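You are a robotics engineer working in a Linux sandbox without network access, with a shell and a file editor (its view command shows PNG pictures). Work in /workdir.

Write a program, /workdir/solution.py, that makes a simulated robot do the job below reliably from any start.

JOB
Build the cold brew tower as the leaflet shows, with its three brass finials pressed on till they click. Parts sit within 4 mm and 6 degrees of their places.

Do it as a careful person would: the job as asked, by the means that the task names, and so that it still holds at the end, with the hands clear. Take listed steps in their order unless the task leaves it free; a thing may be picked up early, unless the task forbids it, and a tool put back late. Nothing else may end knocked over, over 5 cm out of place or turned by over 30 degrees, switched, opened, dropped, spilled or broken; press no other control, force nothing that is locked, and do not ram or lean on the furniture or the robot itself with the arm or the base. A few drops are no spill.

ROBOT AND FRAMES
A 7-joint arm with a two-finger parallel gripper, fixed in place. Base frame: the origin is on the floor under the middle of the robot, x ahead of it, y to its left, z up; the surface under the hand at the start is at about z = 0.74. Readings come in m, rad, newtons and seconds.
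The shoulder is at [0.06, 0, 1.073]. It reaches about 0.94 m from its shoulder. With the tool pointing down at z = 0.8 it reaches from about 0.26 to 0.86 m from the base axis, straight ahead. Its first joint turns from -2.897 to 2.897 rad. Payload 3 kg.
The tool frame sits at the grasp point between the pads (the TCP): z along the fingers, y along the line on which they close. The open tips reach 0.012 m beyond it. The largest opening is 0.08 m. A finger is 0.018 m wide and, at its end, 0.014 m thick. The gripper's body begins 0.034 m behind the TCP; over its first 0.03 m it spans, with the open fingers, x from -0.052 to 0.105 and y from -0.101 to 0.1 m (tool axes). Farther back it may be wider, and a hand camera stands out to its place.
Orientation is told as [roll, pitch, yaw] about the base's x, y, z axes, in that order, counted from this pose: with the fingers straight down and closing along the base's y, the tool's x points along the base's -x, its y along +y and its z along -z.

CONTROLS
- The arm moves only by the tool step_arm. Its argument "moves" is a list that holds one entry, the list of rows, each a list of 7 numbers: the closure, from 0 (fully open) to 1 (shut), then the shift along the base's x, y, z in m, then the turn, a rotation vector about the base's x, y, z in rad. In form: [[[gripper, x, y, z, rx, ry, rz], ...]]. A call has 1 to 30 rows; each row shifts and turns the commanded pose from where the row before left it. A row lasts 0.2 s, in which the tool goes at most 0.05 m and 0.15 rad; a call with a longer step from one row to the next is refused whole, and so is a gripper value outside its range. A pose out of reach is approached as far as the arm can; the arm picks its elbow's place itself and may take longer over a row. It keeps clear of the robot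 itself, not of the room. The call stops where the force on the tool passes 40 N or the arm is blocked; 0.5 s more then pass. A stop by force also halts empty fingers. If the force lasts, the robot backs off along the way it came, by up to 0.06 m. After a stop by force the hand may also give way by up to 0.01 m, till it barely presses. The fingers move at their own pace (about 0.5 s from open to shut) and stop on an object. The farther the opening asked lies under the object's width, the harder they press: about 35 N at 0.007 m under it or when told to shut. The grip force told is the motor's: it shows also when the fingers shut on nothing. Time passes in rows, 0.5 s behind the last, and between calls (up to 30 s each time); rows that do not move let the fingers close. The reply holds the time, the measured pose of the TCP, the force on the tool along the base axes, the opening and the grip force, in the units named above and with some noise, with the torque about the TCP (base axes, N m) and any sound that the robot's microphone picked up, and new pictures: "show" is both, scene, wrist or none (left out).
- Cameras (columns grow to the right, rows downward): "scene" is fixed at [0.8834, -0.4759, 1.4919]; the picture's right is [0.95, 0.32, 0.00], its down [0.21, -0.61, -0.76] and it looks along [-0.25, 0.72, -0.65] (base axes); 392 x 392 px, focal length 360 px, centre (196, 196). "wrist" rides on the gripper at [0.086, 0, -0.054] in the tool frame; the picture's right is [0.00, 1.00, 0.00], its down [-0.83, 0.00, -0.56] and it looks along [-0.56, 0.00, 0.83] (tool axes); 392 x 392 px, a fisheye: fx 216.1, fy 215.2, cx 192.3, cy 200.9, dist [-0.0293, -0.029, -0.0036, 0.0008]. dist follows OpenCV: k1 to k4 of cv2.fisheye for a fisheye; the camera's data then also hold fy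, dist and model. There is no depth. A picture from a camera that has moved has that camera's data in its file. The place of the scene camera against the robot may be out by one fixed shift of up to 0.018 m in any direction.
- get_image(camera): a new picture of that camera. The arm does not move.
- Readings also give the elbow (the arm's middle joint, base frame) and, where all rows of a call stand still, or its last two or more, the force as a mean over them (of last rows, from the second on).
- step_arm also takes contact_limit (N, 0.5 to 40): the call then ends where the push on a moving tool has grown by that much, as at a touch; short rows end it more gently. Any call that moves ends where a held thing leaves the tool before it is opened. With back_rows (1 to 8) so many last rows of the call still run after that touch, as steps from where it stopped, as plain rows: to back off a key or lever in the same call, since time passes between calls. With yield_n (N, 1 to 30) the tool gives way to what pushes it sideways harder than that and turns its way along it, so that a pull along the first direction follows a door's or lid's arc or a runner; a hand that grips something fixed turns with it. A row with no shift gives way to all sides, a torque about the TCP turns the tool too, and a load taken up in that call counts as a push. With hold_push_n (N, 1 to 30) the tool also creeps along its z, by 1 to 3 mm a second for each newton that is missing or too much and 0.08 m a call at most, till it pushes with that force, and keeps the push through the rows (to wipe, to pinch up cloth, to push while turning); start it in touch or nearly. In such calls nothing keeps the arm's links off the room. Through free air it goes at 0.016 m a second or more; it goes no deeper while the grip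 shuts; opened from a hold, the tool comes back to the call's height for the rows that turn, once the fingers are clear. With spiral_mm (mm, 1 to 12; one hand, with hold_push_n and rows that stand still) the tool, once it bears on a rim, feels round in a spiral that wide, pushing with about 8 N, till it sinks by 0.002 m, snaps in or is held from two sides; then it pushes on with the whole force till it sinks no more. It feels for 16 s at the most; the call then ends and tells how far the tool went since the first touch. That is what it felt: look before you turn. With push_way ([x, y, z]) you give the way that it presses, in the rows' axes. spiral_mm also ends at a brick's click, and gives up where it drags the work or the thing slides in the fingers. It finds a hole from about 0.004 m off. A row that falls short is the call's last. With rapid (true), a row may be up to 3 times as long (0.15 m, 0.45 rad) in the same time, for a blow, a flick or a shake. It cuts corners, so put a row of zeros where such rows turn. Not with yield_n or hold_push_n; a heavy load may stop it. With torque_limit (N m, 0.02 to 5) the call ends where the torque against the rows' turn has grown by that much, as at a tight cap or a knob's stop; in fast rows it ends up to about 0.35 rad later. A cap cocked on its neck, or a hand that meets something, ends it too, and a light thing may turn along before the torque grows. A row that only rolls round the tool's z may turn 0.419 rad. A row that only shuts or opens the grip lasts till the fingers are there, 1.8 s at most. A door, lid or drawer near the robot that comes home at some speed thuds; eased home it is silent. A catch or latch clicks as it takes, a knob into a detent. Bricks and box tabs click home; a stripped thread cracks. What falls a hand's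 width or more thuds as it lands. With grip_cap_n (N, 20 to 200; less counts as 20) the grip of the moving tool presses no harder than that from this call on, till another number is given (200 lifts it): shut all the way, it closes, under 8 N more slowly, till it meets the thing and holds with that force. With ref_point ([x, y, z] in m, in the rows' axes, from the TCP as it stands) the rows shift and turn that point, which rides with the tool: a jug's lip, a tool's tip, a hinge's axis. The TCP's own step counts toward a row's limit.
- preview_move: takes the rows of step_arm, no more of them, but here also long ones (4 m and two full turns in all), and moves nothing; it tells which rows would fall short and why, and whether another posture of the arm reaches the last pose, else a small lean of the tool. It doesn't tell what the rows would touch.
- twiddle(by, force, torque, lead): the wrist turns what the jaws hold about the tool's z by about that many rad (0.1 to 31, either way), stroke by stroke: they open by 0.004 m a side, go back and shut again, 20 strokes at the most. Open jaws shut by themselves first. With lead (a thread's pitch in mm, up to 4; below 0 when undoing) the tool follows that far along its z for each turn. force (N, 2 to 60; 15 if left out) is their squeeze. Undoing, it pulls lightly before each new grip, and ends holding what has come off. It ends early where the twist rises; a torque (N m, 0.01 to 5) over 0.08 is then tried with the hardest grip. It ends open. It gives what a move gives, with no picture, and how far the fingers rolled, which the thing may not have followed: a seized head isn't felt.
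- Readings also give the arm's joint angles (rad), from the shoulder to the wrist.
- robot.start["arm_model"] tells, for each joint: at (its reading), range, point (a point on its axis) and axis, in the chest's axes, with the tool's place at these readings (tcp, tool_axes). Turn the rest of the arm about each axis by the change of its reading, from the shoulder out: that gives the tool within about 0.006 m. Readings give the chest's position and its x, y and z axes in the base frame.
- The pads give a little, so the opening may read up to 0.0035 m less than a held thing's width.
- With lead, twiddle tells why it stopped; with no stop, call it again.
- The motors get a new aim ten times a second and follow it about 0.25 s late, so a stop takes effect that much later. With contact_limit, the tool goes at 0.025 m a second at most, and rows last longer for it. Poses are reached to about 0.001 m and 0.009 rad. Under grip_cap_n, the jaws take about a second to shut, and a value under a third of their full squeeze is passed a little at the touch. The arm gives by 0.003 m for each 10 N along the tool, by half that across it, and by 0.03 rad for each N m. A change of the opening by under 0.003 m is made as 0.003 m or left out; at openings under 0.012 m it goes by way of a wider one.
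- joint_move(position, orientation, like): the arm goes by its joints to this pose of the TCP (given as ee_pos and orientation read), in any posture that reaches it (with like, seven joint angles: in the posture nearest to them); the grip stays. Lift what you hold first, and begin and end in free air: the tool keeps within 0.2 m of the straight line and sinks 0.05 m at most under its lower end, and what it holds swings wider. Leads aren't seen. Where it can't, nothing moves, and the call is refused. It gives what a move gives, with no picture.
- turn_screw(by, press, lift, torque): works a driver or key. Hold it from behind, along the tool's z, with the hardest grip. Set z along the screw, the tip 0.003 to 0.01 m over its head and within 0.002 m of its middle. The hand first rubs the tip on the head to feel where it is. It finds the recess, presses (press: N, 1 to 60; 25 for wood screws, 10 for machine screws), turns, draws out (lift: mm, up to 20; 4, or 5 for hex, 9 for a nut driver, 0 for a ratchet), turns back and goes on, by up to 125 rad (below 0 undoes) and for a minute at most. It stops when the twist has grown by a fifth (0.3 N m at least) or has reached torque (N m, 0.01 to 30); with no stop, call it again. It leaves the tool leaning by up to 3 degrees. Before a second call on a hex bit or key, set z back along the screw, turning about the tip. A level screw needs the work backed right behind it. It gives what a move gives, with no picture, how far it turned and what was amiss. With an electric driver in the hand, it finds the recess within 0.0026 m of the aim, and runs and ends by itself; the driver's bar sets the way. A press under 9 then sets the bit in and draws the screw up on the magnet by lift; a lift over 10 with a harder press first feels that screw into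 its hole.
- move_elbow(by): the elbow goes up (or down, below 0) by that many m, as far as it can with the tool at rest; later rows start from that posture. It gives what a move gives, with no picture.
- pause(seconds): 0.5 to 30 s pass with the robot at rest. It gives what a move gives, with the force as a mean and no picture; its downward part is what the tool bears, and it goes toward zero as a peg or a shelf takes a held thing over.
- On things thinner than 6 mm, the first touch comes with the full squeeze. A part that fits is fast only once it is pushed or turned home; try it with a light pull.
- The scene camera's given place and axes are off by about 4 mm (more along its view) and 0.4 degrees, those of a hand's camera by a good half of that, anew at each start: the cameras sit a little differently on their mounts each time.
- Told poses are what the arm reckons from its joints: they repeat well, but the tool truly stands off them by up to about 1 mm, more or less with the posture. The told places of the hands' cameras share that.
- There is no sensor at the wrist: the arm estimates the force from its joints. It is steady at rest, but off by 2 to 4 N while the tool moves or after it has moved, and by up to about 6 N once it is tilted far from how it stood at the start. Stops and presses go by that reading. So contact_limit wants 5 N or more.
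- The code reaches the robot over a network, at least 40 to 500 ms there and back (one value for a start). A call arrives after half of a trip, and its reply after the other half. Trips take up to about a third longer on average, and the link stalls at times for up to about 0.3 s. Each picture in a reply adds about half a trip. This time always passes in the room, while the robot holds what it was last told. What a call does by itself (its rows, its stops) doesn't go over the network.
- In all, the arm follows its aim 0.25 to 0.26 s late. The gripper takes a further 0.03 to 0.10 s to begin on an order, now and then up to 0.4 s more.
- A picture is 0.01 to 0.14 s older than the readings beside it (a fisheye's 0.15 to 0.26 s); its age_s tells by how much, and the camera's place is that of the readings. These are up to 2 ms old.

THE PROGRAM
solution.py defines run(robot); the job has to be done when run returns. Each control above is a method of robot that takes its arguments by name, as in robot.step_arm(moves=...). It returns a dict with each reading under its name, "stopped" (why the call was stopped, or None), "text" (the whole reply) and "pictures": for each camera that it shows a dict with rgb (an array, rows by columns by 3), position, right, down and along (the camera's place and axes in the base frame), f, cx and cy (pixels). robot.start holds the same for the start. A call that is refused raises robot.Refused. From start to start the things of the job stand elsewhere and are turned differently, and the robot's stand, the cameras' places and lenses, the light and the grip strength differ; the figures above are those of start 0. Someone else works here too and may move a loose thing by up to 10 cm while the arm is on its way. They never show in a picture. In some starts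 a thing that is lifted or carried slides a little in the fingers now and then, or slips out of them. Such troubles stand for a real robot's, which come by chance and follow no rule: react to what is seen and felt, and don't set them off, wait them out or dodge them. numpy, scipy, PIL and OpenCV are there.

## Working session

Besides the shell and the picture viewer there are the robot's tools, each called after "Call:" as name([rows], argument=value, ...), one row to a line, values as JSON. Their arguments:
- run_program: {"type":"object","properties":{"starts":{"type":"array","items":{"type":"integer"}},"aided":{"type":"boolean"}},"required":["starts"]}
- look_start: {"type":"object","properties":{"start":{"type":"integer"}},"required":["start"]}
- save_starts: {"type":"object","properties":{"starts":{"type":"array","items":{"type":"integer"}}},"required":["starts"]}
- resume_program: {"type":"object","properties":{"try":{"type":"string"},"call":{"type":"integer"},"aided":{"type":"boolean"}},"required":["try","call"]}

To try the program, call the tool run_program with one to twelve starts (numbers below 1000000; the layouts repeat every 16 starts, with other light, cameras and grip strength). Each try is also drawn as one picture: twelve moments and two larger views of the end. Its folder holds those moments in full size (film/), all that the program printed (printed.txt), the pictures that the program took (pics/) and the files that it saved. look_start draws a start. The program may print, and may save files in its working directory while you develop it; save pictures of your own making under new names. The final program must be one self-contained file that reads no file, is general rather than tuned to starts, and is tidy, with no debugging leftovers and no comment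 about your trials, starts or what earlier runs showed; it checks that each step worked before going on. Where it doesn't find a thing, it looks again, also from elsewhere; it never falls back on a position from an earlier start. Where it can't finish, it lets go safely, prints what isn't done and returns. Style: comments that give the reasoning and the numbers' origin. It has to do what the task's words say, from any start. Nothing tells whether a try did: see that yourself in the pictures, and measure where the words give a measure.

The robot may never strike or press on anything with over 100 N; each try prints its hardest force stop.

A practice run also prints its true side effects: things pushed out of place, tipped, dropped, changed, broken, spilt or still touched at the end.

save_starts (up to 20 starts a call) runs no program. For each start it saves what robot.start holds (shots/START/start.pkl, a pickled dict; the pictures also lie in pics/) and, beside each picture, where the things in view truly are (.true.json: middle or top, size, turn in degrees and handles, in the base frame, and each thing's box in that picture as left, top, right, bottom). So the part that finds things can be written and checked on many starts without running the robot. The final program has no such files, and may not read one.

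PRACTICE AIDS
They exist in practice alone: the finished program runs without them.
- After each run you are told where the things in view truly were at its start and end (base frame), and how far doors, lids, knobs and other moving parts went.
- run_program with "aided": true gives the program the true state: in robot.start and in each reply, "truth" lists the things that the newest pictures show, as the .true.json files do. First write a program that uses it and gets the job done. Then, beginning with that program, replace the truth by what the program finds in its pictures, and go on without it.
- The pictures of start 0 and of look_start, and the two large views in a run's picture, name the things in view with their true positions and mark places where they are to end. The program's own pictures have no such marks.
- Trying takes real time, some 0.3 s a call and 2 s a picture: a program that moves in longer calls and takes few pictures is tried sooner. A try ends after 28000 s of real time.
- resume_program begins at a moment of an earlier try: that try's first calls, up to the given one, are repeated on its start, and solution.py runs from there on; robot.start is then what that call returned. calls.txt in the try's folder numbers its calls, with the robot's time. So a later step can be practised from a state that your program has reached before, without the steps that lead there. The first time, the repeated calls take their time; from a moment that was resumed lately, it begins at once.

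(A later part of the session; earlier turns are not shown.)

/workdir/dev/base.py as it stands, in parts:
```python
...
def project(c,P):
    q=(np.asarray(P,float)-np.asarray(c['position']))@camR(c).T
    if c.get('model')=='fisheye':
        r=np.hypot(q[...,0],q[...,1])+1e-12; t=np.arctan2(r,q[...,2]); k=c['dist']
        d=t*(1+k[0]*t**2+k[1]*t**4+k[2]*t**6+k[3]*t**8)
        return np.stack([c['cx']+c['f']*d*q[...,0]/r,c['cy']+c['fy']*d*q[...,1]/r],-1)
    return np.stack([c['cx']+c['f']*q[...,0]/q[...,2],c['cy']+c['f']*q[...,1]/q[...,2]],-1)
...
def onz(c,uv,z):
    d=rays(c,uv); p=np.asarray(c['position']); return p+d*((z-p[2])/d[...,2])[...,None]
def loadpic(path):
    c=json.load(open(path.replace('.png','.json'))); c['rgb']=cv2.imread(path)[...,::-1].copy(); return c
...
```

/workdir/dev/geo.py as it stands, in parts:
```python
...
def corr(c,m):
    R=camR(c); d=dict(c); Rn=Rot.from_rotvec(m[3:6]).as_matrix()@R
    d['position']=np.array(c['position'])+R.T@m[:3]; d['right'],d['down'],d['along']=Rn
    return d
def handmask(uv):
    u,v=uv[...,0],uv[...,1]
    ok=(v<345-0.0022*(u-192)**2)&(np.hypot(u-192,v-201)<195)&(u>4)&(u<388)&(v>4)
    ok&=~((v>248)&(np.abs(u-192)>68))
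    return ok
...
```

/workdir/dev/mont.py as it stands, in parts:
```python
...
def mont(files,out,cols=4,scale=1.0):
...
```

Call:
run_program(starts=[16,17,19,21,22,23,24,25,26,27,28,29], aided=true)

```text
start 16: the program ran to its end; ended at 40 s after 19 calls; force stops 0; side effects: none; picture: runs/009_start16/film.png
truly, at the start (base frame, m): round tower base middle [0.605, 0.228, 0.753], turned -60.0 degrees; long walnut post middle [0.5, 0.581, 0.829], turned -7.0 degrees; short beech post middle [0.518, 0.528, 0.825], turned -7.0 degrees; long walnut post middle [0.55, 0.574, 0.829], turned -7.0 degrees; short beech post middle [0.568, 0.522, 0.825], turned -7.0 degrees; long walnut post middle [0.599, 0.568, 0.829], turned -7.0 degrees; short beech post middle [0.617, 0.515, 0.825], turned -7.0 degrees; three-armed shelf middle [0.415, 0.35, 0.746], turned -26.0 degrees; three-armed shelf middle [0.219, 0.493, 0.746], turned 26.0 degrees; cork coaster middle [0.483, 0.075, 0.748], turned 148.0 degrees; straight glass carafe middle [0.815, 0.062, 0.776], turned 33.0 degrees; white drip lid middle [0.61, -0.087, 0.748], turned 27.0 degrees; short grounds glass middle [0.697, -0.054, 0.768], turned -24.0 degrees; stemmed steel filter middle [0.941, 0.036, 0.78], turned -149.0 degrees; red shower lid middle [0.75, 0.127, 0.748], turned 10.0 degrees; tall water glass middle [0.815, -0.056, 0.777], turned 59.0 degrees
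truly, at the end (base frame, m): round tower base middle [0.605, 0.228, 0.753], turned -60.0 degrees; long walnut post middle [0.5, 0.581, 0.829], turned -7.0 degrees; short beech post middle [0.518, 0.528, 0.825], turned -7.0 degrees; short beech post middle [0.568, 0.522, 0.825], turned -7.0 degrees; long walnut post middle [0.599, 0.568, 0.829], turned -7.0 degrees; short beech post middle [0.617, 0.515, 0.825], turned -7.0 degrees; three-armed shelf middle [0.415, 0.35, 0.746], turned -26.0 degrees; three-armed shelf middle [0.219, 0.493, 0.746], turned 26.0 degrees; cork coaster middle [0.483, 0.075, 0.748], turned 148.0 degrees; straight glass carafe middle [0.815, 0.062, 0.776], turned 33.0 degrees; white drip lid middle [0.61, -0.087, 0.748], turned 27.0 degrees; short grounds glass middle [0.697, -0.054, 0.768], turned -24.0 degrees; stemmed steel filter middle [0.941, 0.036, 0.78], turned -149.0 degrees; red shower lid middle [0.75, 0.127, 0.748], turned 10.0 degrees; tall water glass middle [0.815, -0.056, 0.777], turned 59.0 degrees; brass valve needle middle [0.649, 0.561, 0.798], turned -7.0 degrees

start 17: the program ran to its end; ended at 40 s after 19 calls; force stops 0; side effects: none; picture: runs/009_start17/film.png
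truly, at the start (base frame, m): round tower base middle [0.546, 0.288, 0.753], turned -135.0 degrees; long walnut post middle [0.368, 0.665, 0.829], turned -7.0 degrees; short beech post middle [0.387, 0.612, 0.825], turned -7.0 degrees; long walnut post middle [0.418, 0.659, 0.829], turned -7.0 degrees; short beech post middle [0.436, 0.606, 0.825], turned -7.0 degrees; long walnut post middle [0.467, 0.652, 0.829], turned -7.0 degrees; short beech post middle [0.486, 0.6, 0.825], turned -7.0 degrees; three-armed shelf middle [0.308, 0.355, 0.746], turned -22.0 degrees; three-armed shelf middle [0.127, 0.516, 0.746], turned 93.0 degrees; cork coaster middle [0.42, 0.11, 0.748], turned -54.0 degrees; straight glass carafe middle [0.437, 0.204, 0.776], turned -40.0 degrees; white drip lid middle [0.739, -0.136, 0.748], turned -124.0 degrees; short grounds glass middle [0.536, 0.046, 0.768], turned 60.0 degrees; stemmed steel filter middle [0.787, 0.171, 0.78], turned 58.0 degrees; red shower lid middle [0.682, 0.018, 0.748], turned -52.0 degrees; tall water glass middle [0.706, 0.408, 0.777], turned -105.0 degrees
truly, at the end (base frame, m): round tower base middle [0.546, 0.288, 0.753], turned -135.0 degrees; long walnut post middle [0.368, 0.665, 0.829], turned -7.0 degrees; short beech post middle [0.387, 0.612, 0.825], turned -7.0 degrees; long walnut post middle [0.418, 0.659, 0.829], turned -7.0 degrees; short beech post middle [0.436, 0.606, 0.825], turned -7.0 degrees; long walnut post middle [0.467, 0.652, 0.829], turned -7.0 degrees; short beech post middle [0.486, 0.6, 0.825], turned -7.0 degrees; three-armed shelf middle [0.308, 0.355, 0.746], turned -22.0 degrees; three-armed shelf middle [0.127, 0.516, 0.746], turned 93.0 degrees; cork coaster middle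 [0.42, 0.11, 0.748], turned -54.0 degrees; straight glass carafe middle [0.437, 0.204, 0.776], turned -40.0 degrees; white drip lid middle [0.739, -0.136, 0.748], turned -124.0 degrees; short grounds glass middle [0.536, 0.046, 0.768], turned 60.0 degrees; stemmed steel filter middle [0.787, 0.171, 0.78], turned 58.0 degrees; red shower lid middle [0.682, 0.018, 0.748], turned -52.0 degrees; tall water glass middle [0.706, 0.408, 0.777], turned -105.0 degrees

start 19: the program ran to its end; ended at 37 s after 18 calls; force stops 0; side effects: none; picture: runs/009_start19/film.png
truly, at the start (base frame, m): round tower base middle [0.575, 0.424, 0.753], turned 51.0 degrees; long walnut post middle [0.34, 0.65, 0.829], turned -23.0 degrees; short beech post middle [0.343, 0.594, 0.825], turned -23.0 degrees; long walnut post middle [0.386, 0.63, 0.829], turned -23.0 degrees; short beech post middle [0.389, 0.575, 0.825], turned -23.0 degrees; long walnut post middle [0.432, 0.611, 0.829], turned -23.0 degrees; short beech post middle [0.435, 0.555, 0.825], turned -23.0 degrees; three-armed shelf middle [0.31, 0.388, 0.746], turned 49.0 degrees; three-armed shelf middle [0.128, 0.513, 0.746], turned -13.0 degrees; cork coaster middle [0.651, -0.117, 0.748], turned -78.0 degrees; straight glass carafe middle [0.665, 0.0, 0.776], turned -168.0 degrees; white drip lid middle [0.537, 0.036, 0.748], turned -150.0 degrees; short grounds glass middle [0.686, 0.092, 0.768], turned -45.0 degrees; stemmed steel filter middle [0.61, 0.116, 0.78], turned 12.0 degrees; red shower lid middle [0.355, 0.202, 0.748], turned -132.0 degrees; tall water glass middle [0.729, 0.167, 0.777], turned 69.0 degrees
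truly, at the end (base frame, m): round tower base middle [0.575, 0.424, 0.753], turned 51.0 degrees; long walnut post middle [0.34, 0.65, 0.829], turned -23.0 degrees; short beech post middle [0.343, 0.594, 0.825], turned -23.0 degrees; long walnut post middle [0.386, 0.63, 0.829], turned -23.0 degrees; short beech post middle [0.389, 0.575, 0.825], turned -23.0 degrees; long walnut post middle [0.432, 0.611, 0.829], turned -23.0 degrees; short beech post middle [0.435, 0.555, 0.825], turned -23.0 degrees; three-armed shelf middle [0.31, 0.388, 0.746], turned 49.0 degrees; three-armed shelf middle [0.128, 0.513, 0.746], turned -13.0 degrees; cork coaster middle [0.651, -0.117, 0.748], turned -78.0 degrees; straight glass carafe middle [0.665, 0.0, 0.776], turned -168.0 degrees; white drip lid middle [0.537, 0.036, 0.748], turned -150.0 degrees; short grounds glass middle [0.686, 0.092, 0.768], turned -45.0 degrees; stemmed steel filter middle [0.61, 0.116, 0.78], turned 12.0 degrees; red shower lid middle [0.355, 0.202, 0.748], turned -132.0 degrees; tall water glass middle [0.729, 0.167, 0.777], turned 69.0 degrees

start 21: the program ran to its end; ended at 46 s after 20 calls; force stops 0; side effects: none; picture: runs/009_start21/film.png
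truly, at the start (base frame, m): round tower base middle [0.368, 0.438, 0.753], turned -45.0 degrees; long walnut post middle [0.265, 0.773, 0.829], turned -25.0 degrees; short beech post middle [0.266, 0.717, 0.825], turned -25.0 degrees; long walnut post middle [0.31, 0.752, 0.829], turned -25.0 degrees; short beech post middle [0.311, 0.696, 0.825], turned -25.0 degrees; long walnut post middle [0.355, 0.73, 0.829], turned -25.0 degrees; short beech post middle [0.356, 0.674, 0.825], turned -25.0 degrees; three-armed shelf middle [0.183, 0.596, 0.746], turned -48.0 degrees; three-armed shelf middle [0.028, 0.785, 0.746], turned 24.0 degrees; cork coaster middle [0.662, 0.22, 0.748], turned -155.0 degrees; straight glass carafe middle [0.434, 0.193, 0.776], turned 148.0 degrees; white drip lid middle [0.469, 0.068, 0.748], turned 34.0 degrees; short grounds glass middle [0.709, 0.088, 0.768], turned -139.0 degrees; stemmed steel filter middle [0.475, 0.356, 0.78], turned 142.0 degrees; red shower lid middle [0.576, 0.122, 0.748], turned -130.0 degrees; tall water glass middle [0.49, 0.534, 0.777], turned 104.0 degrees
truly, at the end (base frame, m): round tower base middle [0.368, 0.438, 0.753], turned -45.0 degrees; long walnut post middle [0.265, 0.773, 0.829], turned -25.0 degrees; short beech post middle [0.266, 0.717, 0.825], turned -25.0 degrees; long walnut post middle [0.31, 0.752, 0.829], turned -25.0 degrees; short beech post middle [0.311, 0.696, 0.825], turned -25.0 degrees; long walnut post middle [0.355, 0.73, 0.829], turned -25.0 degrees; short beech post middle [0.356, 0.674, 0.825], turned -25.0 degrees; three-armed shelf middle [0.183, 0.596, 0.746], turned -48.0 degrees; three-armed shelf middle [0.028, 0.785, 0.746], turned 24.0 degrees; cork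 coaster middle [0.662, 0.22, 0.748], turned -155.0 degrees; straight glass carafe middle [0.434, 0.193, 0.776], turned 148.0 degrees; white drip lid middle [0.469, 0.068, 0.748], turned 34.0 degrees; short grounds glass middle [0.709, 0.088, 0.768], turned -139.0 degrees; stemmed steel filter middle [0.475, 0.356, 0.78], turned 142.0 degrees; red shower lid middle [0.576, 0.122, 0.748], turned -130.0 degrees; tall water glass middle [0.49, 0.534, 0.777], turned 104.0 degrees

start 22: the program ran to its end; ended at 49 s after 18 calls; force stops 0; side effects: none; picture: runs/009_start22/film.png
truly, at the start (base frame, m): round tower base middle [0.509, 0.368, 0.753], turned -45.0 degrees; long walnut post middle [0.445, 0.761, 0.829], turned -73.0 degrees; short beech post middle [0.404, 0.723, 0.825], turned -73.0 degrees; long walnut post middle [0.459, 0.713, 0.829], turned -73.0 degrees; short beech post middle [0.419, 0.675, 0.825], turned -73.0 degrees; long walnut post middle [0.474, 0.665, 0.829], turned -73.0 degrees; short beech post middle [0.433, 0.627, 0.825], turned -73.0 degrees; three-armed shelf middle [0.331, 0.489, 0.746], turned -44.0 degrees; three-armed shelf middle [0.2, 0.639, 0.746], turned -17.0 degrees; cork coaster middle [0.687, 0.392, 0.748], turned 67.0 degrees; straight glass carafe middle [0.701, 0.234, 0.776], turned 151.0 degrees; white drip lid middle [0.668, 0.158, 0.748], turned 141.0 degrees; short grounds glass middle [0.773, 0.325, 0.768], turned 60.0 degrees; stemmed steel filter middle [0.578, 0.039, 0.78], turned 95.0 degrees; red shower lid middle [0.808, 0.028, 0.748], turned 79.0 degrees; tall water glass middle [0.555, 0.184, 0.777], turned -75.0 degrees
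truly, at the end (base frame, m): round tower base middle [0.509, 0.368, 0.753], turned -45.0 degrees; long walnut post middle [0.445, 0.761, 0.829], turned -73.0 degrees; long walnut post middle [0.459, 0.713, 0.829], turned -73.0 degrees; long walnut post middle [0.474, 0.665, 0.829], turned -73.0 degrees; short beech post middle [0.433, 0.627, 0.825], turned -73.0 degrees; three-armed shelf middle [0.331, 0.489, 0.746], turned -44.0 degrees; three-armed shelf middle [0.2, 0.639, 0.746], turned -17.0 degrees; cork coaster middle [0.687, 0.392, 0.748], turned 67.0 degrees; straight glass carafe middle [0.701, 0.234, 0.776], turned 151.0 degrees; white drip lid middle [0.668, 0.158, 0.748], turned 141.0 degrees; short grounds glass middle [0.773, 0.325, 0.768], turned 60.0 degrees; stemmed steel filter middle [0.578, 0.039, 0.78], turned 95.0 degrees; red shower lid middle [0.808, 0.028, 0.748], turned 79.0 degrees; tall water glass middle [0.555, 0.184, 0.777], turned -75.0 degrees; brass valve needle middle [0.488, 0.617, 0.798], turned -73.0 degrees; blue water lid middle [0.847, 0.141, 0.748], turned 8.0 degrees

start 23: the program ran to its end; ended at 39 s after 19 calls; force stops 0; side effects: none; picture: runs/009_start23/film.png
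truly, at the start (base frame, m): round tower base middle [0.523, 0.315, 0.753], turned -45.0 degrees; long walnut post middle [0.551, 0.702, 0.829], turned -64.0 degrees; short beech post middle [0.517, 0.657, 0.825], turned -64.0 degrees; long walnut post middle [0.573, 0.657, 0.829], turned -64.0 degrees; short beech post middle [0.539, 0.612, 0.825], turned -64.0 degrees; long walnut post middle [0.595, 0.612, 0.829], turned -64.0 degrees; short beech post middle [0.561, 0.567, 0.825], turned -64.0 degrees; three-armed shelf middle [0.343, 0.408, 0.746], turned -142.0 degrees; three-armed shelf middle [0.201, 0.56, 0.746], turned 15.0 degrees; cork coaster middle [0.389, 0.238, 0.748], turned -23.0 degrees; straight glass carafe middle [0.593, -0.079, 0.776], turned 58.0 degrees; white drip lid middle [0.616, 0.164, 0.748], turned 173.0 degrees; short grounds glass middle [0.867, 0.08, 0.768], turned -23.0 degrees; stemmed steel filter middle [0.708, 0.107, 0.78], turned -122.0 degrees; red shower lid middle [0.704, -0.132, 0.748], turned -46.0 degrees; tall water glass middle [0.627, 0.029, 0.777], turned 176.0 degrees
truly, at the end (base frame, m): round tower base middle [0.523, 0.315, 0.753], turned -45.0 degrees; long walnut post middle [0.551, 0.702, 0.829], turned -64.0 degrees; short beech post middle [0.517, 0.657, 0.825], turned -64.0 degrees; long walnut post middle [0.573, 0.657, 0.829], turned -64.0 degrees; short beech post middle [0.539, 0.612, 0.825], turned -64.0 degrees; long walnut post middle [0.595, 0.612, 0.829], turned -64.0 degrees; short beech post middle [0.561, 0.567, 0.825], turned -64.0 degrees; three-armed shelf middle [0.343, 0.408, 0.746], turned -142.0 degrees; three-armed shelf middle [0.201, 0.56, 0.746], turned 15.0 degrees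; cork coaster middle [0.389, 0.238, 0.748], turned -23.0 degrees; straight glass carafe middle [0.593, -0.079, 0.776], turned 58.0 degrees; white drip lid middle [0.616, 0.164, 0.748], turned 173.0 degrees; short grounds glass middle [0.867, 0.08, 0.768], turned -23.0 degrees; stemmed steel filter middle [0.708, 0.107, 0.78], turned -122.0 degrees; red shower lid middle [0.704, -0.132, 0.748], turned -46.0 degrees; tall water glass middle [0.627, 0.029, 0.777], turned 176.0 degrees

start 24: the program ran to its end; ended at 41 s after 19 calls; force stops 0; side effects: none; picture: runs/009_start24/film.png
truly, at the start (base frame, m): round tower base middle [0.656, 0.293, 0.753], turned 49.0 degrees; long walnut post middle [0.483, 0.6, 0.829], turned -27.0 degrees; short beech post middle [0.482, 0.544, 0.825], turned -27.0 degrees; long walnut post middle [0.527, 0.577, 0.829], turned -27.0 degrees; short beech post middle [0.527, 0.522, 0.825], turned -27.0 degrees; long walnut post middle [0.572, 0.555, 0.829], turned -27.0 degrees; short beech post middle [0.571, 0.499, 0.825], turned -27.0 degrees; three-armed shelf middle [0.381, 0.314, 0.746], turned -14.0 degrees; three-armed shelf middle [0.171, 0.446, 0.746], turned 65.0 degrees; cork coaster middle [0.596, 0.136, 0.748], turned -61.0 degrees; straight glass carafe middle [0.673, 0.071, 0.776], turned -69.0 degrees; white drip lid middle [0.712, 0.0, 0.748], turned 43.0 degrees; short grounds glass middle [0.781, -0.099, 0.768], turned 18.0 degrees; stemmed steel filter middle [0.59, 0.008, 0.78], turned 93.0 degrees; red shower lid middle [0.638, -0.081, 0.748], turned -32.0 degrees; tall water glass middle [0.778, 0.171, 0.777], turned -79.0 degrees
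truly, at the end (base frame, m): round tower base middle [0.656, 0.293, 0.753], turned 49.0 degrees; long walnut post middle [0.483, 0.6, 0.829], turned -27.0 degrees; short beech post middle [0.482, 0.544, 0.825], turned -27.0 degrees; long walnut post middle [0.527, 0.577, 0.829], turned -27.0 degrees; short beech post middle [0.527, 0.522, 0.825], turned -27.0 degrees; long walnut post middle [0.572, 0.555, 0.829], turned -27.0 degrees; short beech post middle [0.571, 0.499, 0.825], turned -27.0 degrees; three-armed shelf middle [0.381, 0.314, 0.746], turned -14.0 degrees; three-armed shelf middle [0.171, 0.446, 0.746], turned 65.0 degrees; cork coaster middle [0.596, 0.136, 0.748], turned -61.0 degrees; straight glass carafe middle [0.673, 0.071, 0.776], turned -69.0 degrees; white drip lid middle [0.712, 0.0, 0.748], turned 43.0 degrees; short grounds glass middle [0.781, -0.099, 0.768], turned 18.0 degrees; stemmed steel filter middle [0.59, 0.008, 0.78], turned 93.0 degrees; red shower lid middle [0.638, -0.081, 0.748], turned -32.0 degrees; tall water glass middle [0.778, 0.171, 0.777], turned -79.0 degrees

start 25: the program ran to its end; ended at 46 s after 19 calls; force stops 0; side effects: none; picture: runs/009_start25/film.png
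truly, at the start (base frame, m): round tower base middle [0.648, 0.294, 0.753], turned -46.0 degrees; long walnut post middle [0.503, 0.686, 0.829], turned -49.0 degrees; short beech post middle [0.482, 0.634, 0.825], turned -49.0 degrees; long walnut post middle [0.536, 0.649, 0.829], turned -49.0 degrees; short beech post middle [0.515, 0.597, 0.825], turned -49.0 degrees; long walnut post middle [0.569, 0.611, 0.829], turned -49.0 degrees; short beech post middle [0.548, 0.559, 0.825], turned -49.0 degrees; three-armed shelf middle [0.452, 0.424, 0.746], turned -29.0 degrees; three-armed shelf middle [0.326, 0.603, 0.746], turned 46.0 degrees; cork coaster middle [0.706, 0.105, 0.748], turned -52.0 degrees; straight glass carafe middle [0.804, 0.122, 0.776], turned 74.0 degrees; white drip lid middle [0.521, 0.185, 0.748], turned -110.0 degrees; short grounds glass middle [0.769, 0.012, 0.768], turned -68.0 degrees; stemmed steel filter middle [0.85, 0.225, 0.78], turned -71.0 degrees; red shower lid middle [0.81, -0.101, 0.748], turned -107.0 degrees; tall water glass middle [0.906, 0.001, 0.777], turned 18.0 degrees
truly, at the end (base frame, m): round tower base middle [0.648, 0.294, 0.753], turned -46.0 degrees; long walnut post middle [0.503, 0.686, 0.829], turned -49.0 degrees; short beech post middle [0.482, 0.634, 0.825], turned -49.0 degrees; long walnut post middle [0.536, 0.649, 0.829], turned -49.0 degrees; short beech post middle [0.515, 0.597, 0.825], turned -49.0 degrees; long walnut post middle [0.569, 0.611, 0.829], turned -49.0 degrees; short beech post middle [0.548, 0.559, 0.825], turned -49.0 degrees; three-armed shelf middle [0.452, 0.424, 0.746], turned -29.0 degrees; three-armed shelf middle [0.326, 0.603, 0.746], turned 46.0 degrees; cork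 coaster middle [0.706, 0.105, 0.748], turned -52.0 degrees; straight glass carafe middle [0.804, 0.122, 0.776], turned 74.0 degrees; white drip lid middle [0.521, 0.185, 0.748], turned -110.0 degrees; short grounds glass middle [0.769, 0.012, 0.768], turned -68.0 degrees; stemmed steel filter middle [0.85, 0.225, 0.78], turned -71.0 degrees; red shower lid middle [0.81, -0.101, 0.748], turned -107.0 degrees; tall water glass middle [0.906, 0.001, 0.777], turned 18.0 degrees

start 26: the program ran to its end; ended at 40 s after 18 calls; force stops 0; side effects: none; picture: runs/009_start26/film.png
truly, at the start (base frame, m): round tower base middle [0.522, 0.32, 0.753], turned -43.0 degrees; long walnut post middle [0.556, 0.676, 0.829], turned -69.0 degrees; short beech post middle [0.519, 0.635, 0.825], turned -69.0 degrees; long walnut post middle [0.574, 0.629, 0.829], turned -69.0 degrees; short beech post middle [0.537, 0.588, 0.825], turned -69.0 degrees; long walnut post middle [0.592, 0.583, 0.829], turned -69.0 degrees; short beech post middle [0.555, 0.541, 0.825], turned -69.0 degrees; three-armed shelf middle [0.346, 0.423, 0.746], turned -36.0 degrees; three-armed shelf middle [0.127, 0.53, 0.746], turned 123.0 degrees; cork coaster middle [0.557, -0.054, 0.748], turned -173.0 degrees; straight glass carafe middle [0.639, 0.185, 0.776], turned -37.0 degrees; white drip lid middle [0.368, 0.144, 0.748], turned -76.0 degrees; short grounds glass middle [0.479, 0.131, 0.768], turned -115.0 degrees; stemmed steel filter middle [0.638, -0.008, 0.78], turned 34.0 degrees; red shower lid middle [0.767, 0.222, 0.748], turned -113.0 degrees; tall water glass middle [0.688, 0.075, 0.777], turned 141.0 degrees
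truly, at the end (base frame, m): round tower base middle [0.522, 0.32, 0.753], turned -43.0 degrees; long walnut post middle [0.556, 0.676, 0.829], turned -69.0 degrees; long walnut post middle [0.574, 0.629, 0.829], turned -69.0 degrees; short beech post middle [0.537, 0.588, 0.825], turned -69.0 degrees; long walnut post middle [0.592, 0.583, 0.829], turned -69.0 degrees; short beech post middle [0.555, 0.541, 0.825], turned -69.0 degrees; three-armed shelf middle [0.346, 0.423, 0.746], turned -36.0 degrees; three-armed shelf middle [0.127, 0.53, 0.746], turned 123.0 degrees; cork coaster middle [0.557, -0.054, 0.748], turned -173.0 degrees; straight glass carafe middle [0.639, 0.185, 0.776], turned -37.0 degrees; white drip lid middle [0.368, 0.144, 0.748], turned -76.0 degrees; short grounds glass middle [0.479, 0.131, 0.768], turned -115.0 degrees; stemmed steel filter middle [0.638, -0.008, 0.78], turned 34.0 degrees; red shower lid middle [0.767, 0.222, 0.748], turned -113.0 degrees; tall water glass middle [0.688, 0.075, 0.777], turned 141.0 degrees; brass valve needle middle [0.61, 0.536, 0.798], turned -69.0 degrees

start 27: the program ran to its end; ended at 39 s after 18 calls; force stops 0; side effects: none; picture: runs/009_start27/film.png
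truly, at the start (base frame, m): round tower base middle [0.574, 0.276, 0.753], turned -49.0 degrees; long walnut post middle [0.453, 0.641, 0.829], turned -52.0 degrees; short beech post middle [0.429, 0.59, 0.825], turned -52.0 degrees; long walnut post middle [0.484, 0.601, 0.829], turned -52.0 degrees; short beech post middle [0.46, 0.551, 0.825], turned -52.0 degrees; long walnut post middle [0.515, 0.562, 0.829], turned -52.0 degrees; short beech post middle [0.491, 0.512, 0.825], turned -52.0 degrees; three-armed shelf middle [0.629, 0.68, 0.746], turned -9.0 degrees; three-armed shelf middle [0.315, 0.435, 0.746], turned 129.0 degrees; cork coaster middle [0.721, -0.061, 0.748], turned -39.0 degrees; straight glass carafe middle [0.944, -0.031, 0.776], turned 25.0 degrees; white drip lid middle [0.775, -0.155, 0.748], turned -121.0 degrees; short grounds glass middle [0.848, 0.105, 0.768], turned -135.0 degrees; stemmed steel filter middle [0.782, 0.039, 0.78], turned -86.0 degrees; red shower lid middle [0.864, -0.126, 0.748], turned 165.0 degrees; tall water glass middle [0.767, 0.192, 0.777], turned 106.0 degrees
truly, at the end (base frame, m): round tower base middle [0.574, 0.276, 0.753], turned -49.0 degrees; long walnut post middle [0.515, 0.562, 0.829], turned -52.0 degrees; short beech post middle [0.491, 0.512, 0.825], turned -52.0 degrees; three-armed shelf middle [0.629, 0.68, 0.746], turned -9.0 degrees; three-armed shelf middle [0.315, 0.435, 0.746], turned 129.0 degrees; cork coaster middle [0.721, -0.061, 0.748], turned -39.0 degrees; straight glass carafe middle [0.944, -0.031, 0.776], turned 25.0 degrees; white drip lid middle [0.775, -0.155, 0.748], turned -121.0 degrees; short grounds glass middle [0.848, 0.105, 0.768], turned -135.0 degrees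; stemmed steel filter middle [0.782, 0.039, 0.78], turned -86.0 degrees; red shower lid middle [0.864, -0.126, 0.748], turned 165.0 degrees; tall water glass middle [0.767, 0.192, 0.777], turned 106.0 degrees; brass valve needle middle [0.546, 0.523, 0.798], turned -52.0 degrees; blue water lid middle [0.734, 0.406, 0.748], turned -61.0 degrees; brass finial middle [0.413, 0.216, 0.752], turned 154.0 degrees; brass finial middle [0.604, 0.012, 0.752], turned -51.0 degrees

start 28: the program ran to its end; ended at 41 s after 19 calls; force stops 0; side effects: none; picture: runs/009_start28/film.png
truly, at the start (base frame, m): round tower base middle [0.524, 0.312, 0.753], turned -48.0 degrees; long walnut post middle [0.498, 0.722, 0.829], turned -50.0 degrees; short beech post middle [0.476, 0.671, 0.825], turned -50.0 degrees; long walnut post middle [0.53, 0.684, 0.829], turned -50.0 degrees; short beech post middle [0.508, 0.633, 0.825], turned -50.0 degrees; long walnut post middle [0.563, 0.646, 0.829], turned -50.0 degrees; short beech post middle [0.54, 0.595, 0.825], turned -50.0 degrees; three-armed shelf middle [0.423, 0.53, 0.746], turned 147.0 degrees; three-armed shelf middle [0.245, 0.454, 0.746], turned -145.0 degrees; cork coaster middle [0.438, 0.118, 0.748], turned -53.0 degrees; straight glass carafe middle [0.578, 0.15, 0.776], turned -52.0 degrees; white drip lid middle [0.37, 0.24, 0.748], turned 165.0 degrees; short grounds glass middle [0.725, -0.139, 0.768], turned 60.0 degrees; stemmed steel filter middle [0.698, 0.246, 0.78], turned 72.0 degrees; red shower lid middle [0.738, 0.007, 0.748], turned 63.0 degrees; tall water glass middle [0.558, 0.0, 0.777], turned 48.0 degrees
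truly, at the end (base frame, m): round tower base middle [0.524, 0.312, 0.753], turned -48.0 degrees; long walnut post middle [0.498, 0.722, 0.829], turned -50.0 degrees; short beech post middle [0.476, 0.671, 0.825], turned -50.0 degrees; long walnut post middle [0.53, 0.684, 0.829], turned -50.0 degrees; short beech post middle [0.508, 0.633, 0.825], turned -50.0 degrees; long walnut post middle [0.563, 0.646, 0.829], turned -50.0 degrees; short beech post middle [0.54, 0.595, 0.825], turned -50.0 degrees; three-armed shelf middle [0.423, 0.53, 0.746], turned 147.0 degrees; three-armed shelf middle [0.245, 0.454, 0.746], turned -145.0 degrees; cork coaster middle [0.438, 0.118, 0.748], turned -53.0 degrees; straight glass carafe middle [0.578, 0.15, 0.776], turned -52.0 degrees; white drip lid middle [0.37, 0.24, 0.748], turned 165.0 degrees; short grounds glass middle [0.725, -0.139, 0.768], turned 60.0 degrees; stemmed steel filter middle [0.698, 0.246, 0.78], turned 72.0 degrees; red shower lid middle [0.738, 0.007, 0.748], turned 63.0 degrees; tall water glass middle [0.558, 0.0, 0.777], turned 48.0 degrees

start 29: the program ran to its end; ended at 36 s after 18 calls; force stops 0; side effects: none; picture: runs/009_start29/film.png
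truly, at the start (base frame, m): round tower base middle [0.508, 0.281, 0.753], turned -41.0 degrees; long walnut post middle [0.506, 0.693, 0.829], turned -49.0 degrees; short beech post middle [0.484, 0.641, 0.825], turned -49.0 degrees; long walnut post middle [0.538, 0.655, 0.829], turned -49.0 degrees; short beech post middle [0.517, 0.603, 0.825], turned -49.0 degrees; long walnut post middle [0.571, 0.617, 0.829], turned -49.0 degrees; short beech post middle [0.549, 0.565, 0.825], turned -49.0 degrees; three-armed shelf middle [0.336, 0.412, 0.746], turned -35.0 degrees; three-armed shelf middle [0.16, 0.514, 0.746], turned 148.0 degrees; cork coaster middle [0.732, 0.259, 0.748], turned 172.0 degrees; straight glass carafe middle [0.618, 0.147, 0.776], turned -170.0 degrees; white drip lid middle [0.78, 0.182, 0.748], turned 24.0 degrees; short grounds glass middle [0.658, 0.353, 0.768], turned 54.0 degrees; stemmed steel filter middle [0.739, -0.036, 0.78], turned 104.0 degrees; red shower lid middle [0.675, 0.018, 0.748], turned -5.0 degrees; tall water glass middle [0.67, 0.495, 0.777], turned 11.0 degrees
truly, at the end (base frame, m): round tower base middle [0.508, 0.281, 0.753], turned -41.0 degrees; long walnut post middle [0.506, 0.693, 0.829], turned -49.0 degrees; short beech post middle [0.484, 0.641, 0.825], turned -49.0 degrees; long walnut post middle [0.538, 0.655, 0.829], turned -49.0 degrees; short beech post middle [0.517, 0.603, 0.825], turned -49.0 degrees; long walnut post middle [0.571, 0.617, 0.829], turned -49.0 degrees; short beech post middle [0.549, 0.565, 0.825], turned -49.0 degrees; three-armed shelf middle [0.336, 0.412, 0.746], turned -35.0 degrees; three-armed shelf middle [0.16, 0.514, 0.746], turned 148.0 degrees; cork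 coaster middle [0.732, 0.259, 0.748], turned 172.0 degrees; straight glass carafe middle [0.618, 0.147, 0.776], turned -170.0 degrees; white drip lid middle [0.78, 0.182, 0.748], turned 24.0 degrees; short grounds glass middle [0.658, 0.353, 0.768], turned 54.0 degrees; stemmed steel filter middle [0.739, -0.036, 0.78], turned 104.0 degrees; red shower lid middle [0.675, 0.018, 0.748], turned -5.0 degrees; tall water glass middle [0.67, 0.495, 0.777], turned 11.0 degrees
```

```bash
cd /workdir
python3 -c "
import json,numpy as np
np.set_printoptions(suppress=True,precision=3,linewidth=150)
for s in (22,21):
    L=json.load(open(f'runs/009_start{s}/log.json'))['log']
    for p,j,e,t in L: print(np.array(p),np.array(j),np.array(e),np.arctan2(p[1],p[0]-.06).round(2))
import glob
seen={}
for f in glob.glob('runs/009*/log.json'):
    for p,j,e,t in json.load(open(f))['log']:
        for th in t: seen[th['name']]=(th['size'],th['foot_top_z'])
print(seen)
"; grep -h STOP runs/009*/printed.txt | head
```

```text
[0.141 0.432 0.98 ] [ 1.225 -0.192  0.161  2.541  0.044  0.794 -0.033] [0.054 0.023 1.399] 1.39
[0.285 0.379 0.98 ] [ 1.018 -0.19   0.017  2.539  0.003  0.792 -0.003] [0.07  0.019 1.399] 1.04
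[0.4   0.278 0.98 ] [ 0.876 -0.197 -0.192  2.545 -0.056  0.787  0.042] [0.083 0.004 1.399] 0.69
[0.475 0.145 0.98 ] [ 0.668 -0.201 -0.333  2.541 -0.096  0.794  0.075] [ 0.087 -0.013  1.398] 0.34
[ 0.5   -0.005  0.98 ] [ 0.459 -0.215 -0.473  2.541 -0.138  0.796  0.106] [ 0.081 -0.032  1.397] -0.01
[ 0.759 -0.009  0.979] [ 0.36   0.599 -0.468  1.52   0.288  1.093 -0.159] [0.297 0.049 1.293] -0.01
[0.72  0.231 0.98 ] [ 0.614  0.574 -0.347  1.524  0.211  1.08  -0.115] [0.27  0.113 1.296] 0.34
[0.601 0.443 0.981] [ 0.869  0.555 -0.227  1.531  0.136  1.068 -0.075] [0.226 0.167 1.299] 0.69
[0.416 0.601 0.98 ] [ 1.089  0.546 -0.066  1.531  0.038  1.065 -0.019] [0.173 0.205 1.3  ] 1.04
[0.189 0.688 0.98 ] [ 1.337  0.548  0.061  1.525 -0.04   1.066  0.024] [0.11 0.23 1.3 ] 1.39
[0.485 0.399 0.941] [ 1.14   0.284 -0.398  2.079  0.155  0.805  1.562] [0.157 0.134 1.355] 0.75
[0.512 0.371 0.86 ] [ 0.831  0.424 -0.143  2.086  0.094  0.642 -0.065] [0.207 0.143 1.328] 0.69
[0.531 0.336 0.941] [ 0.541  0.253  0.08   2.094 -0.03   0.794 -1.546] [0.193 0.088 1.358] 0.62
[0.505 0.366 0.861] [ 0.41   0.41   0.276  2.124 -0.192  0.63  -2.862] [0.233 0.1   1.331] 0.69
[0.023 0.438 0.98 ] [ 1.494 -0.192  0.164  2.541  0.042  0.792 -0.037] [0.048 0.02  1.399] 1.66
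[0.176 0.424 0.98 ] [ 1.346 -0.192 -0.044  2.543 -0.003  0.791 -0.003] [0.068 0.019 1.399] 1.3
[0.315 0.359 0.98 ] [ 1.131 -0.192 -0.178  2.541 -0.047  0.789  0.037] [0.081 0.011 1.399] 0.95
[0.422 0.251 0.98 ] [ 0.925 -0.197 -0.319  2.539 -0.091  0.791  0.065] [ 0.09  -0.004  1.398] 0.61
[0.486 0.112 0.98 ] [ 0.77  -0.216 -0.517  2.539 -0.145  0.794  0.105] [ 0.09  -0.028  1.397] 0.26
[0.737 0.179 0.979] [ 0.634  0.604 -0.476  1.513  0.3    1.096 -0.169] [0.276 0.112 1.291] 0.26
[0.635 0.4   0.98 ] [ 0.892  0.578 -0.356  1.518  0.215  1.08  -0.122] [0.231 0.167 1.295] 0.61
[0.464 0.572 0.98 ] [ 1.14   0.56  -0.229  1.522  0.138  1.073 -0.079] [0.176 0.207 1.298] 0.96
[0.243 0.676 0.981] [ 1.386  0.553 -0.099  1.518  0.061  1.075 -0.037] [0.111 0.23  1.299] 1.31
[0.001 0.697 0.98 ] [ 1.632  0.55   0.03   1.524 -0.021  1.07   0.016] [0.043 0.235 1.299] 1.66
[0.337 0.461 0.94 ] [ 1.335  0.155 -0.305  2.246  0.066  0.747  1.628] [0.114 0.117 1.373] 1.03
[0.37  0.442 0.861] [ 1.089  0.319 -0.126  2.255  0.072  0.574 -0.047] [0.151 0.152 1.347] 0.96
[0.398 0.413 0.941] [ 0.831  0.138  0.054  2.258 -0.014  0.747 -1.564] [0.141 0.095 1.375] 0.88
[0.364 0.435 0.861] [ 0.757  0.302  0.195  2.292 -0.113  0.559 -2.913] [0.173 0.129 1.351] 0.96
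{'round tower base': ([0.18, 0.18, 0.026], [0.74, 0.766]), 'long walnut post': ([0.019, 0.019, 0.162], [0.748, 0.91]), 'short beech post': ([0.019, 0.019, 0.122], [0.764, 0.886]), 'three-armed shelf': ([0.148, 0.132, 0.012], [0.74, 0.752]), 'cork coaster': ([0.058, 0.058, 0.016], [0.74, 0.756]), 'straight glass carafe': ([0.05, 0.05, 0.072], [0.74, 0.812]), 'white drip lid': ([0.05, 0.05, 0.016], [0.74, 0.756]), 'short grounds glass': ([0.054, 0.054, 0.056], [0.74, 0.796]), 'stemmed steel filter': ([0.037, 0.037, 0.08], [0.74, 0.82]), 'red shower lid': ([0.054, 0.054, 0.016], [0.74, 0.756]), 'tall water glass': ([0.058, 0.058, 0.075], [0.74, 0.815]), 'brass valve needle': ([0.01, 0.01, 0.105], [0.746, 0.851])}
```

```bash
cd /workdir
cat > dev/calall.py <<'EOF'
import sys; sys.path.insert(0,'/workdir')
from dev.geo import *
np.set_printoptions(suppress=True,precision=2,linewidth=150)
for d in sorted(glob.glob('runs/009*')):
    t=json.load(open(d+'/log.json'))['truth'][0]; b=t['centre'][:2]; yaw=t['yaw']
    V=[loadpic(f) for f in sorted(glob.glob(f'{d}/pics/*wrist.png'))][1:]
    V=[c for c in V if handmask(project(c,[*b,0.766])) and np.linalg.norm(np.array([*b,0.766])-c['position'])<0.36]
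    x0=[0]*6+[*b,np.radians(yaw+90),0.09,0.068,0.005,0.03,0.766]
    x,obs,r=fit(V,basemodel,x0,camf=lambda c,x:corr(c,x[:6]),reaches=(8,6,4,3,2,1.5),verbose=False)
    print(d,len(V),x[:6]*1000,(x[6:8]-b)*1000,x[9:13]*1000,np.median(np.abs(r.fun)).round(2))
    np.save(f'{d}/mount.npy',x[:6])
EOF
python3 dev/calall.py
cat > /tmp/o.py <<'EOF'
import sys; sys.path.insert(0,'/workdir')
from dev.geo import *
def ortho(d,z,res=0.0015):
    m=np.load(d+'/mount.npy'); V=[corr(loadpic(f),m) for f in sorted(glob.glob(f'{d}/pics/*wrist.png'))][1:]
    X,Y=np.meshgrid(np.arange(0.3,1.15,res),np.arange(0.65,-0.25,-res)); P=np.stack([X,Y,X*0+z],-1)
    S=0;W=1e-9
    for c in V:
        uv=project(c,P).astype(np.float32); w=handmask(uv)/np.linalg.norm(P-c['position'],axis=-1)**4
        S=S+w[...,None]*cv2.remap(c['rgb'][...,::-1],uv[...,0],uv[...,1],cv2.INTER_LINEAR); W=W+w
    return (S/W[...,None]).astype(np.uint8)
mont([ortho('runs/009_start16',0.797),ortho('runs/009_start27',0.797),ortho('runs/009_start26',0.744)],'v/a.png',3,1.05)
EOF
python3 /tmp/o.py
```

```text
runs/009_start16 6 [-0.5   1.5  -3.84  4.63 -8.99  1.26] [0.42 0.51] [89.52 67.79  5.23 30.  ] 0.23
runs/009_start17 6 [-0.83 -0.09 -1.3   3.72 -4.81 -2.6 ] [-0.72 -1.31] [89.83 68.1   5.27 30.09] 0.27
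runs/009_start19 7 [-0.41  0.97 -3.37  1.81 -1.54  5.79] [-1.08 -0.63] [89.55 67.8   5.26 29.96] 0.21
runs/009_start21 8 [-0.43 -2.25 -0.73  6.39 -5.08 -7.22] [-0.56  0.7 ] [89.72 68.06  5.11 30.06] 0.3
runs/009_start22 6 [-2.4   0.1   1.51  0.44 -3.7  -2.3 ] [ 0.32 -0.14] [89.94 68.1   5.35 30.06] 0.19
runs/009_start23 6 [-1.16  3.79 -0.78  5.22 -9.62 -3.03] [-0.52 -0.02] [89.76 67.99  4.99 30.14] 0.26
runs/009_start24 7 [-3.03  1.43 -0.11  3.95 -4.53 -2.12] [ 1.83 -0.06] [90.06 68.24  5.29 30.14] 0.2
runs/009_start25 7 [ 2.3   0.47 -1.01  5.17 -1.49 -3.84] [-0.43 -0.13] [89.71 67.97  5.16 30.07] 0.22
runs/009_start26 6 [ 0.67  0.1  -2.17 -0.11 -3.94 -2.33] [-0.29  0.37] [89.64 67.91  5.09 30.08] 0.23
runs/009_start27 6 [-0.72  3.5   2.33  6.75  2.29 -4.5 ] [ 0.94 -0.38] [89.7  67.88  5.3  29.98] 0.2
runs/009_start28 6 [ 1.08  1.37 -7.16  5.22 -1.54 -7.89] [-1.77  0.39] [89.76 67.96  5.28 30.01] 0.21
runs/009_start29 8 [ 0.12  1.29 -1.73  1.11 -6.81 -0.5 ] [0.58 1.69] [89.73 68.01  5.11 30.11] 0.25
```

View /workdir/v/a.png

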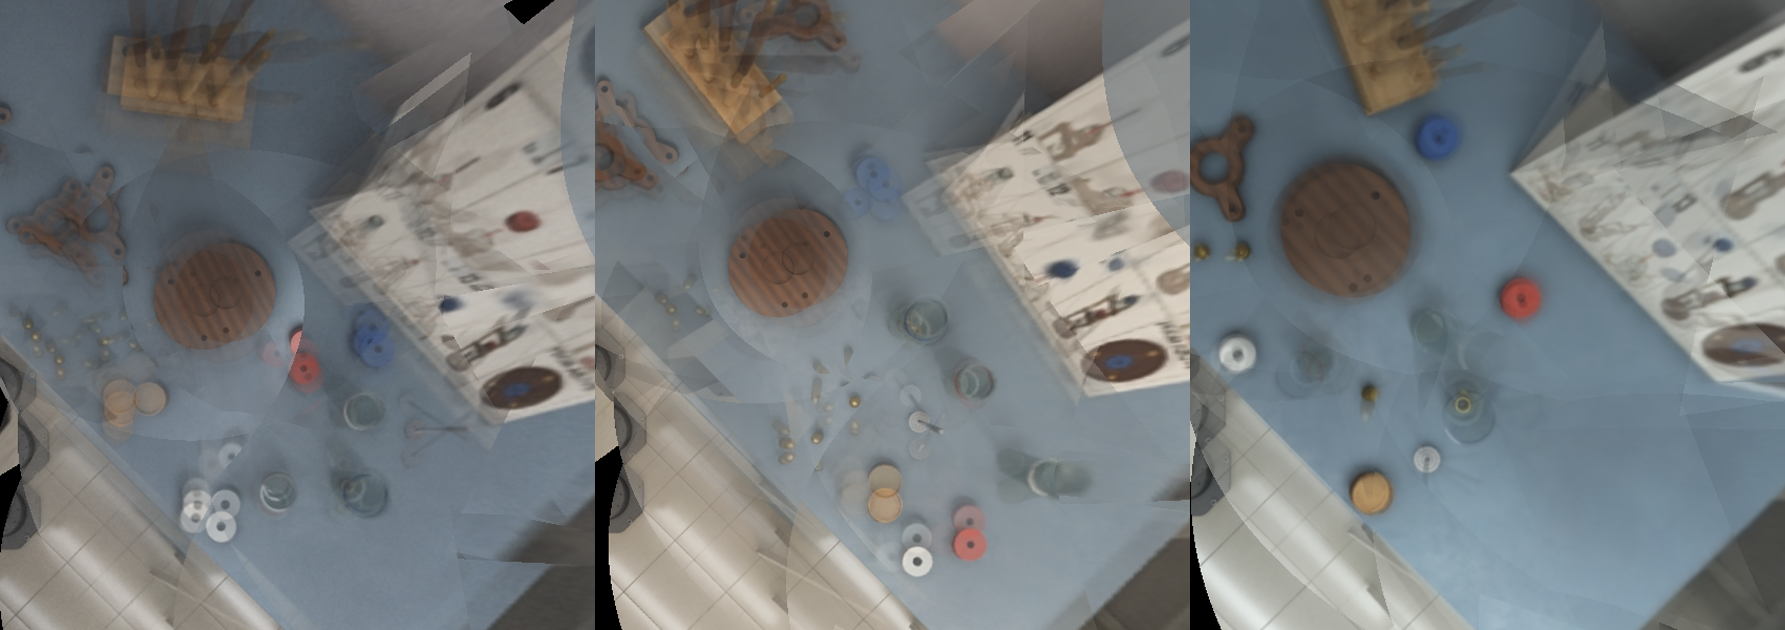

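```bash
cd /workdir; cat > /tmp/m.py <<'EOF'
import sys; sys.path.insert(0,'/workdir')
from dev.geo import *
m=np.load('runs/005_start4/mount.npy')
def V(i): return corr(loadpic(f'runs/005_start4/pics/{i:03d}_wrist.png'),m)
def grid(im,x0,y1,s,step=10):
    for k in range(-100,1000,step):
        u=int((k-x0)*s); v=int((y1-k)*s)
        if 0<=u<im.shape[1]: cv2.line(im,(u,0),(u,6),(0,255,255)); cv2.putText(im,str(k),(u-8,16),0,0.3,(0,255,255))
        if 0<=v<im.shape[0]: cv2.line(im,(0,v),(6,v),(0,255,255)); cv2.putText(im,str(k),(7,v+3),0,0.3,(0,255,255))
    return im
def samp(c,P):
    uv=project(c,P).astype(np.float32); return cv2.remap(c['rgb'][...,::-1],uv[...,0],uv[...,1],cv2.INTER_CUBIC)
def prof(c,xy,R,ch):
    d=c['position'][:2]-xy; a0=np.arctan2(d[1],d[0]); z=np.arange(0.775,0.82,0.00025); out=[]
    for a1 in (a0,a0+np.pi):
        a=a1+np.linspace(-.5,.5,30); P=np.stack(np.broadcast_arrays(xy[0]+R*np.cos(a)[None],xy[1]+R*np.sin(a)[None],z[:,None]),-1)
        s=samp(c,P).astype(float).mean(1)@ch; s-=np.median(s); i=s.argmax(); k=np.where(s>s[i]/2)[0]; k=k[np.abs(k-i)<20]; out.append((round(z[k[0]]*1000-740,1),round(z[k[-1]]*1000-740,1)))
    return out
print('grounds',prof(V(31),np.array([.5172,.1962]),.027,[0,-1,1]))
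print('carafe',prof(V(41),np.array([.6075,.5150]),.025,[1,1,1]),prof(V(45),np.array([.6075,.5150]),.025,[1,1,1]))
print('water',[prof(V(i),np.array([.5804,.6186]),.029,[1,0,-1]) for i in (45,64,68)])
def top(c,xy,z,W,s):
    u,v=np.meshgrid(np.arange(-W,W,1/s),np.arange(W,-W,-1/s)); return grid(samp(c,np.stack([xy[0]+u/1000,xy[1]+v/1000,u*0+z],-1)),-W,W,s)
def side(c,xy,W,z0,z1,s):
    d=np.array([*xy,0])-c['position']; d[2]=0; d/=np.linalg.norm(d); e=np.array([d[1],-d[0],0])
    u,v=np.meshgrid(np.arange(-W,W,1/s),np.arange(z1,z0,-1/s))
    return grid(samp(c,np.array([*xy,0.74])+u[...,None]*e/1000+v[...,None]*np.array([0,0,1e-3])),-W,z1,s)
a=top(V(60),(0.272,0.4965),.752,100,3)
b=top(V(72),(.5804,.6186),.756,30,10)
c=side(V(49),(.5804,.6186),40,-15,105,5)
d=side(V(26),(.5172,.1962),40,-25,95,5)
e=side(V(68),(.427,.685),20,60,180,5)
f=side(V(68),(.414,.740),20,80,200,5)
cv2.imwrite('v/a.png',np.hstack([a,c,d,e,f]))
# finial
c54=V(54); c55=V(55)
p=onz(c54,np.array([[274.,146.]]),0.755)[0]; q=onz(c55,np.array([[235.,163.]]),0.755)[0]; print(p,q)
g=side(c54,q[:2],20,-15,45,10); h=side(V(32),q[:2],20,-15,45,10)
k=side(V(72),(.5117,.7162),20,10,130,5)
cv2.imwrite('v/b.png',np.hstack([b,g,h,k]))
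EOF
python3 /tmp/m.py
```

```text
grounds [(np.float64(43.0), np.float64(48.2)), (np.float64(44.0), np.float64(48.2))]
carafe [(np.float64(55.2), np.float64(60.2)), (np.float64(56.0), np.float64(60.0))] [(np.float64(58.2), np.float64(62.2)), (np.float64(69.0), np.float64(78.5))]
water [[(np.float64(59.0), np.float64(65.2)), (np.float64(60.7), np.float64(65.7))], [(np.float64(62.0), np.float64(67.7)), (np.float64(62.5), np.float64(66.7))], [(np.float64(62.5), np.float64(67.2)), (np.float64(63.0), np.float64(67.0))]]
[0.22846033 0.32085798 0.755     ] [0.22935315 0.32212439 0.755     ]
```

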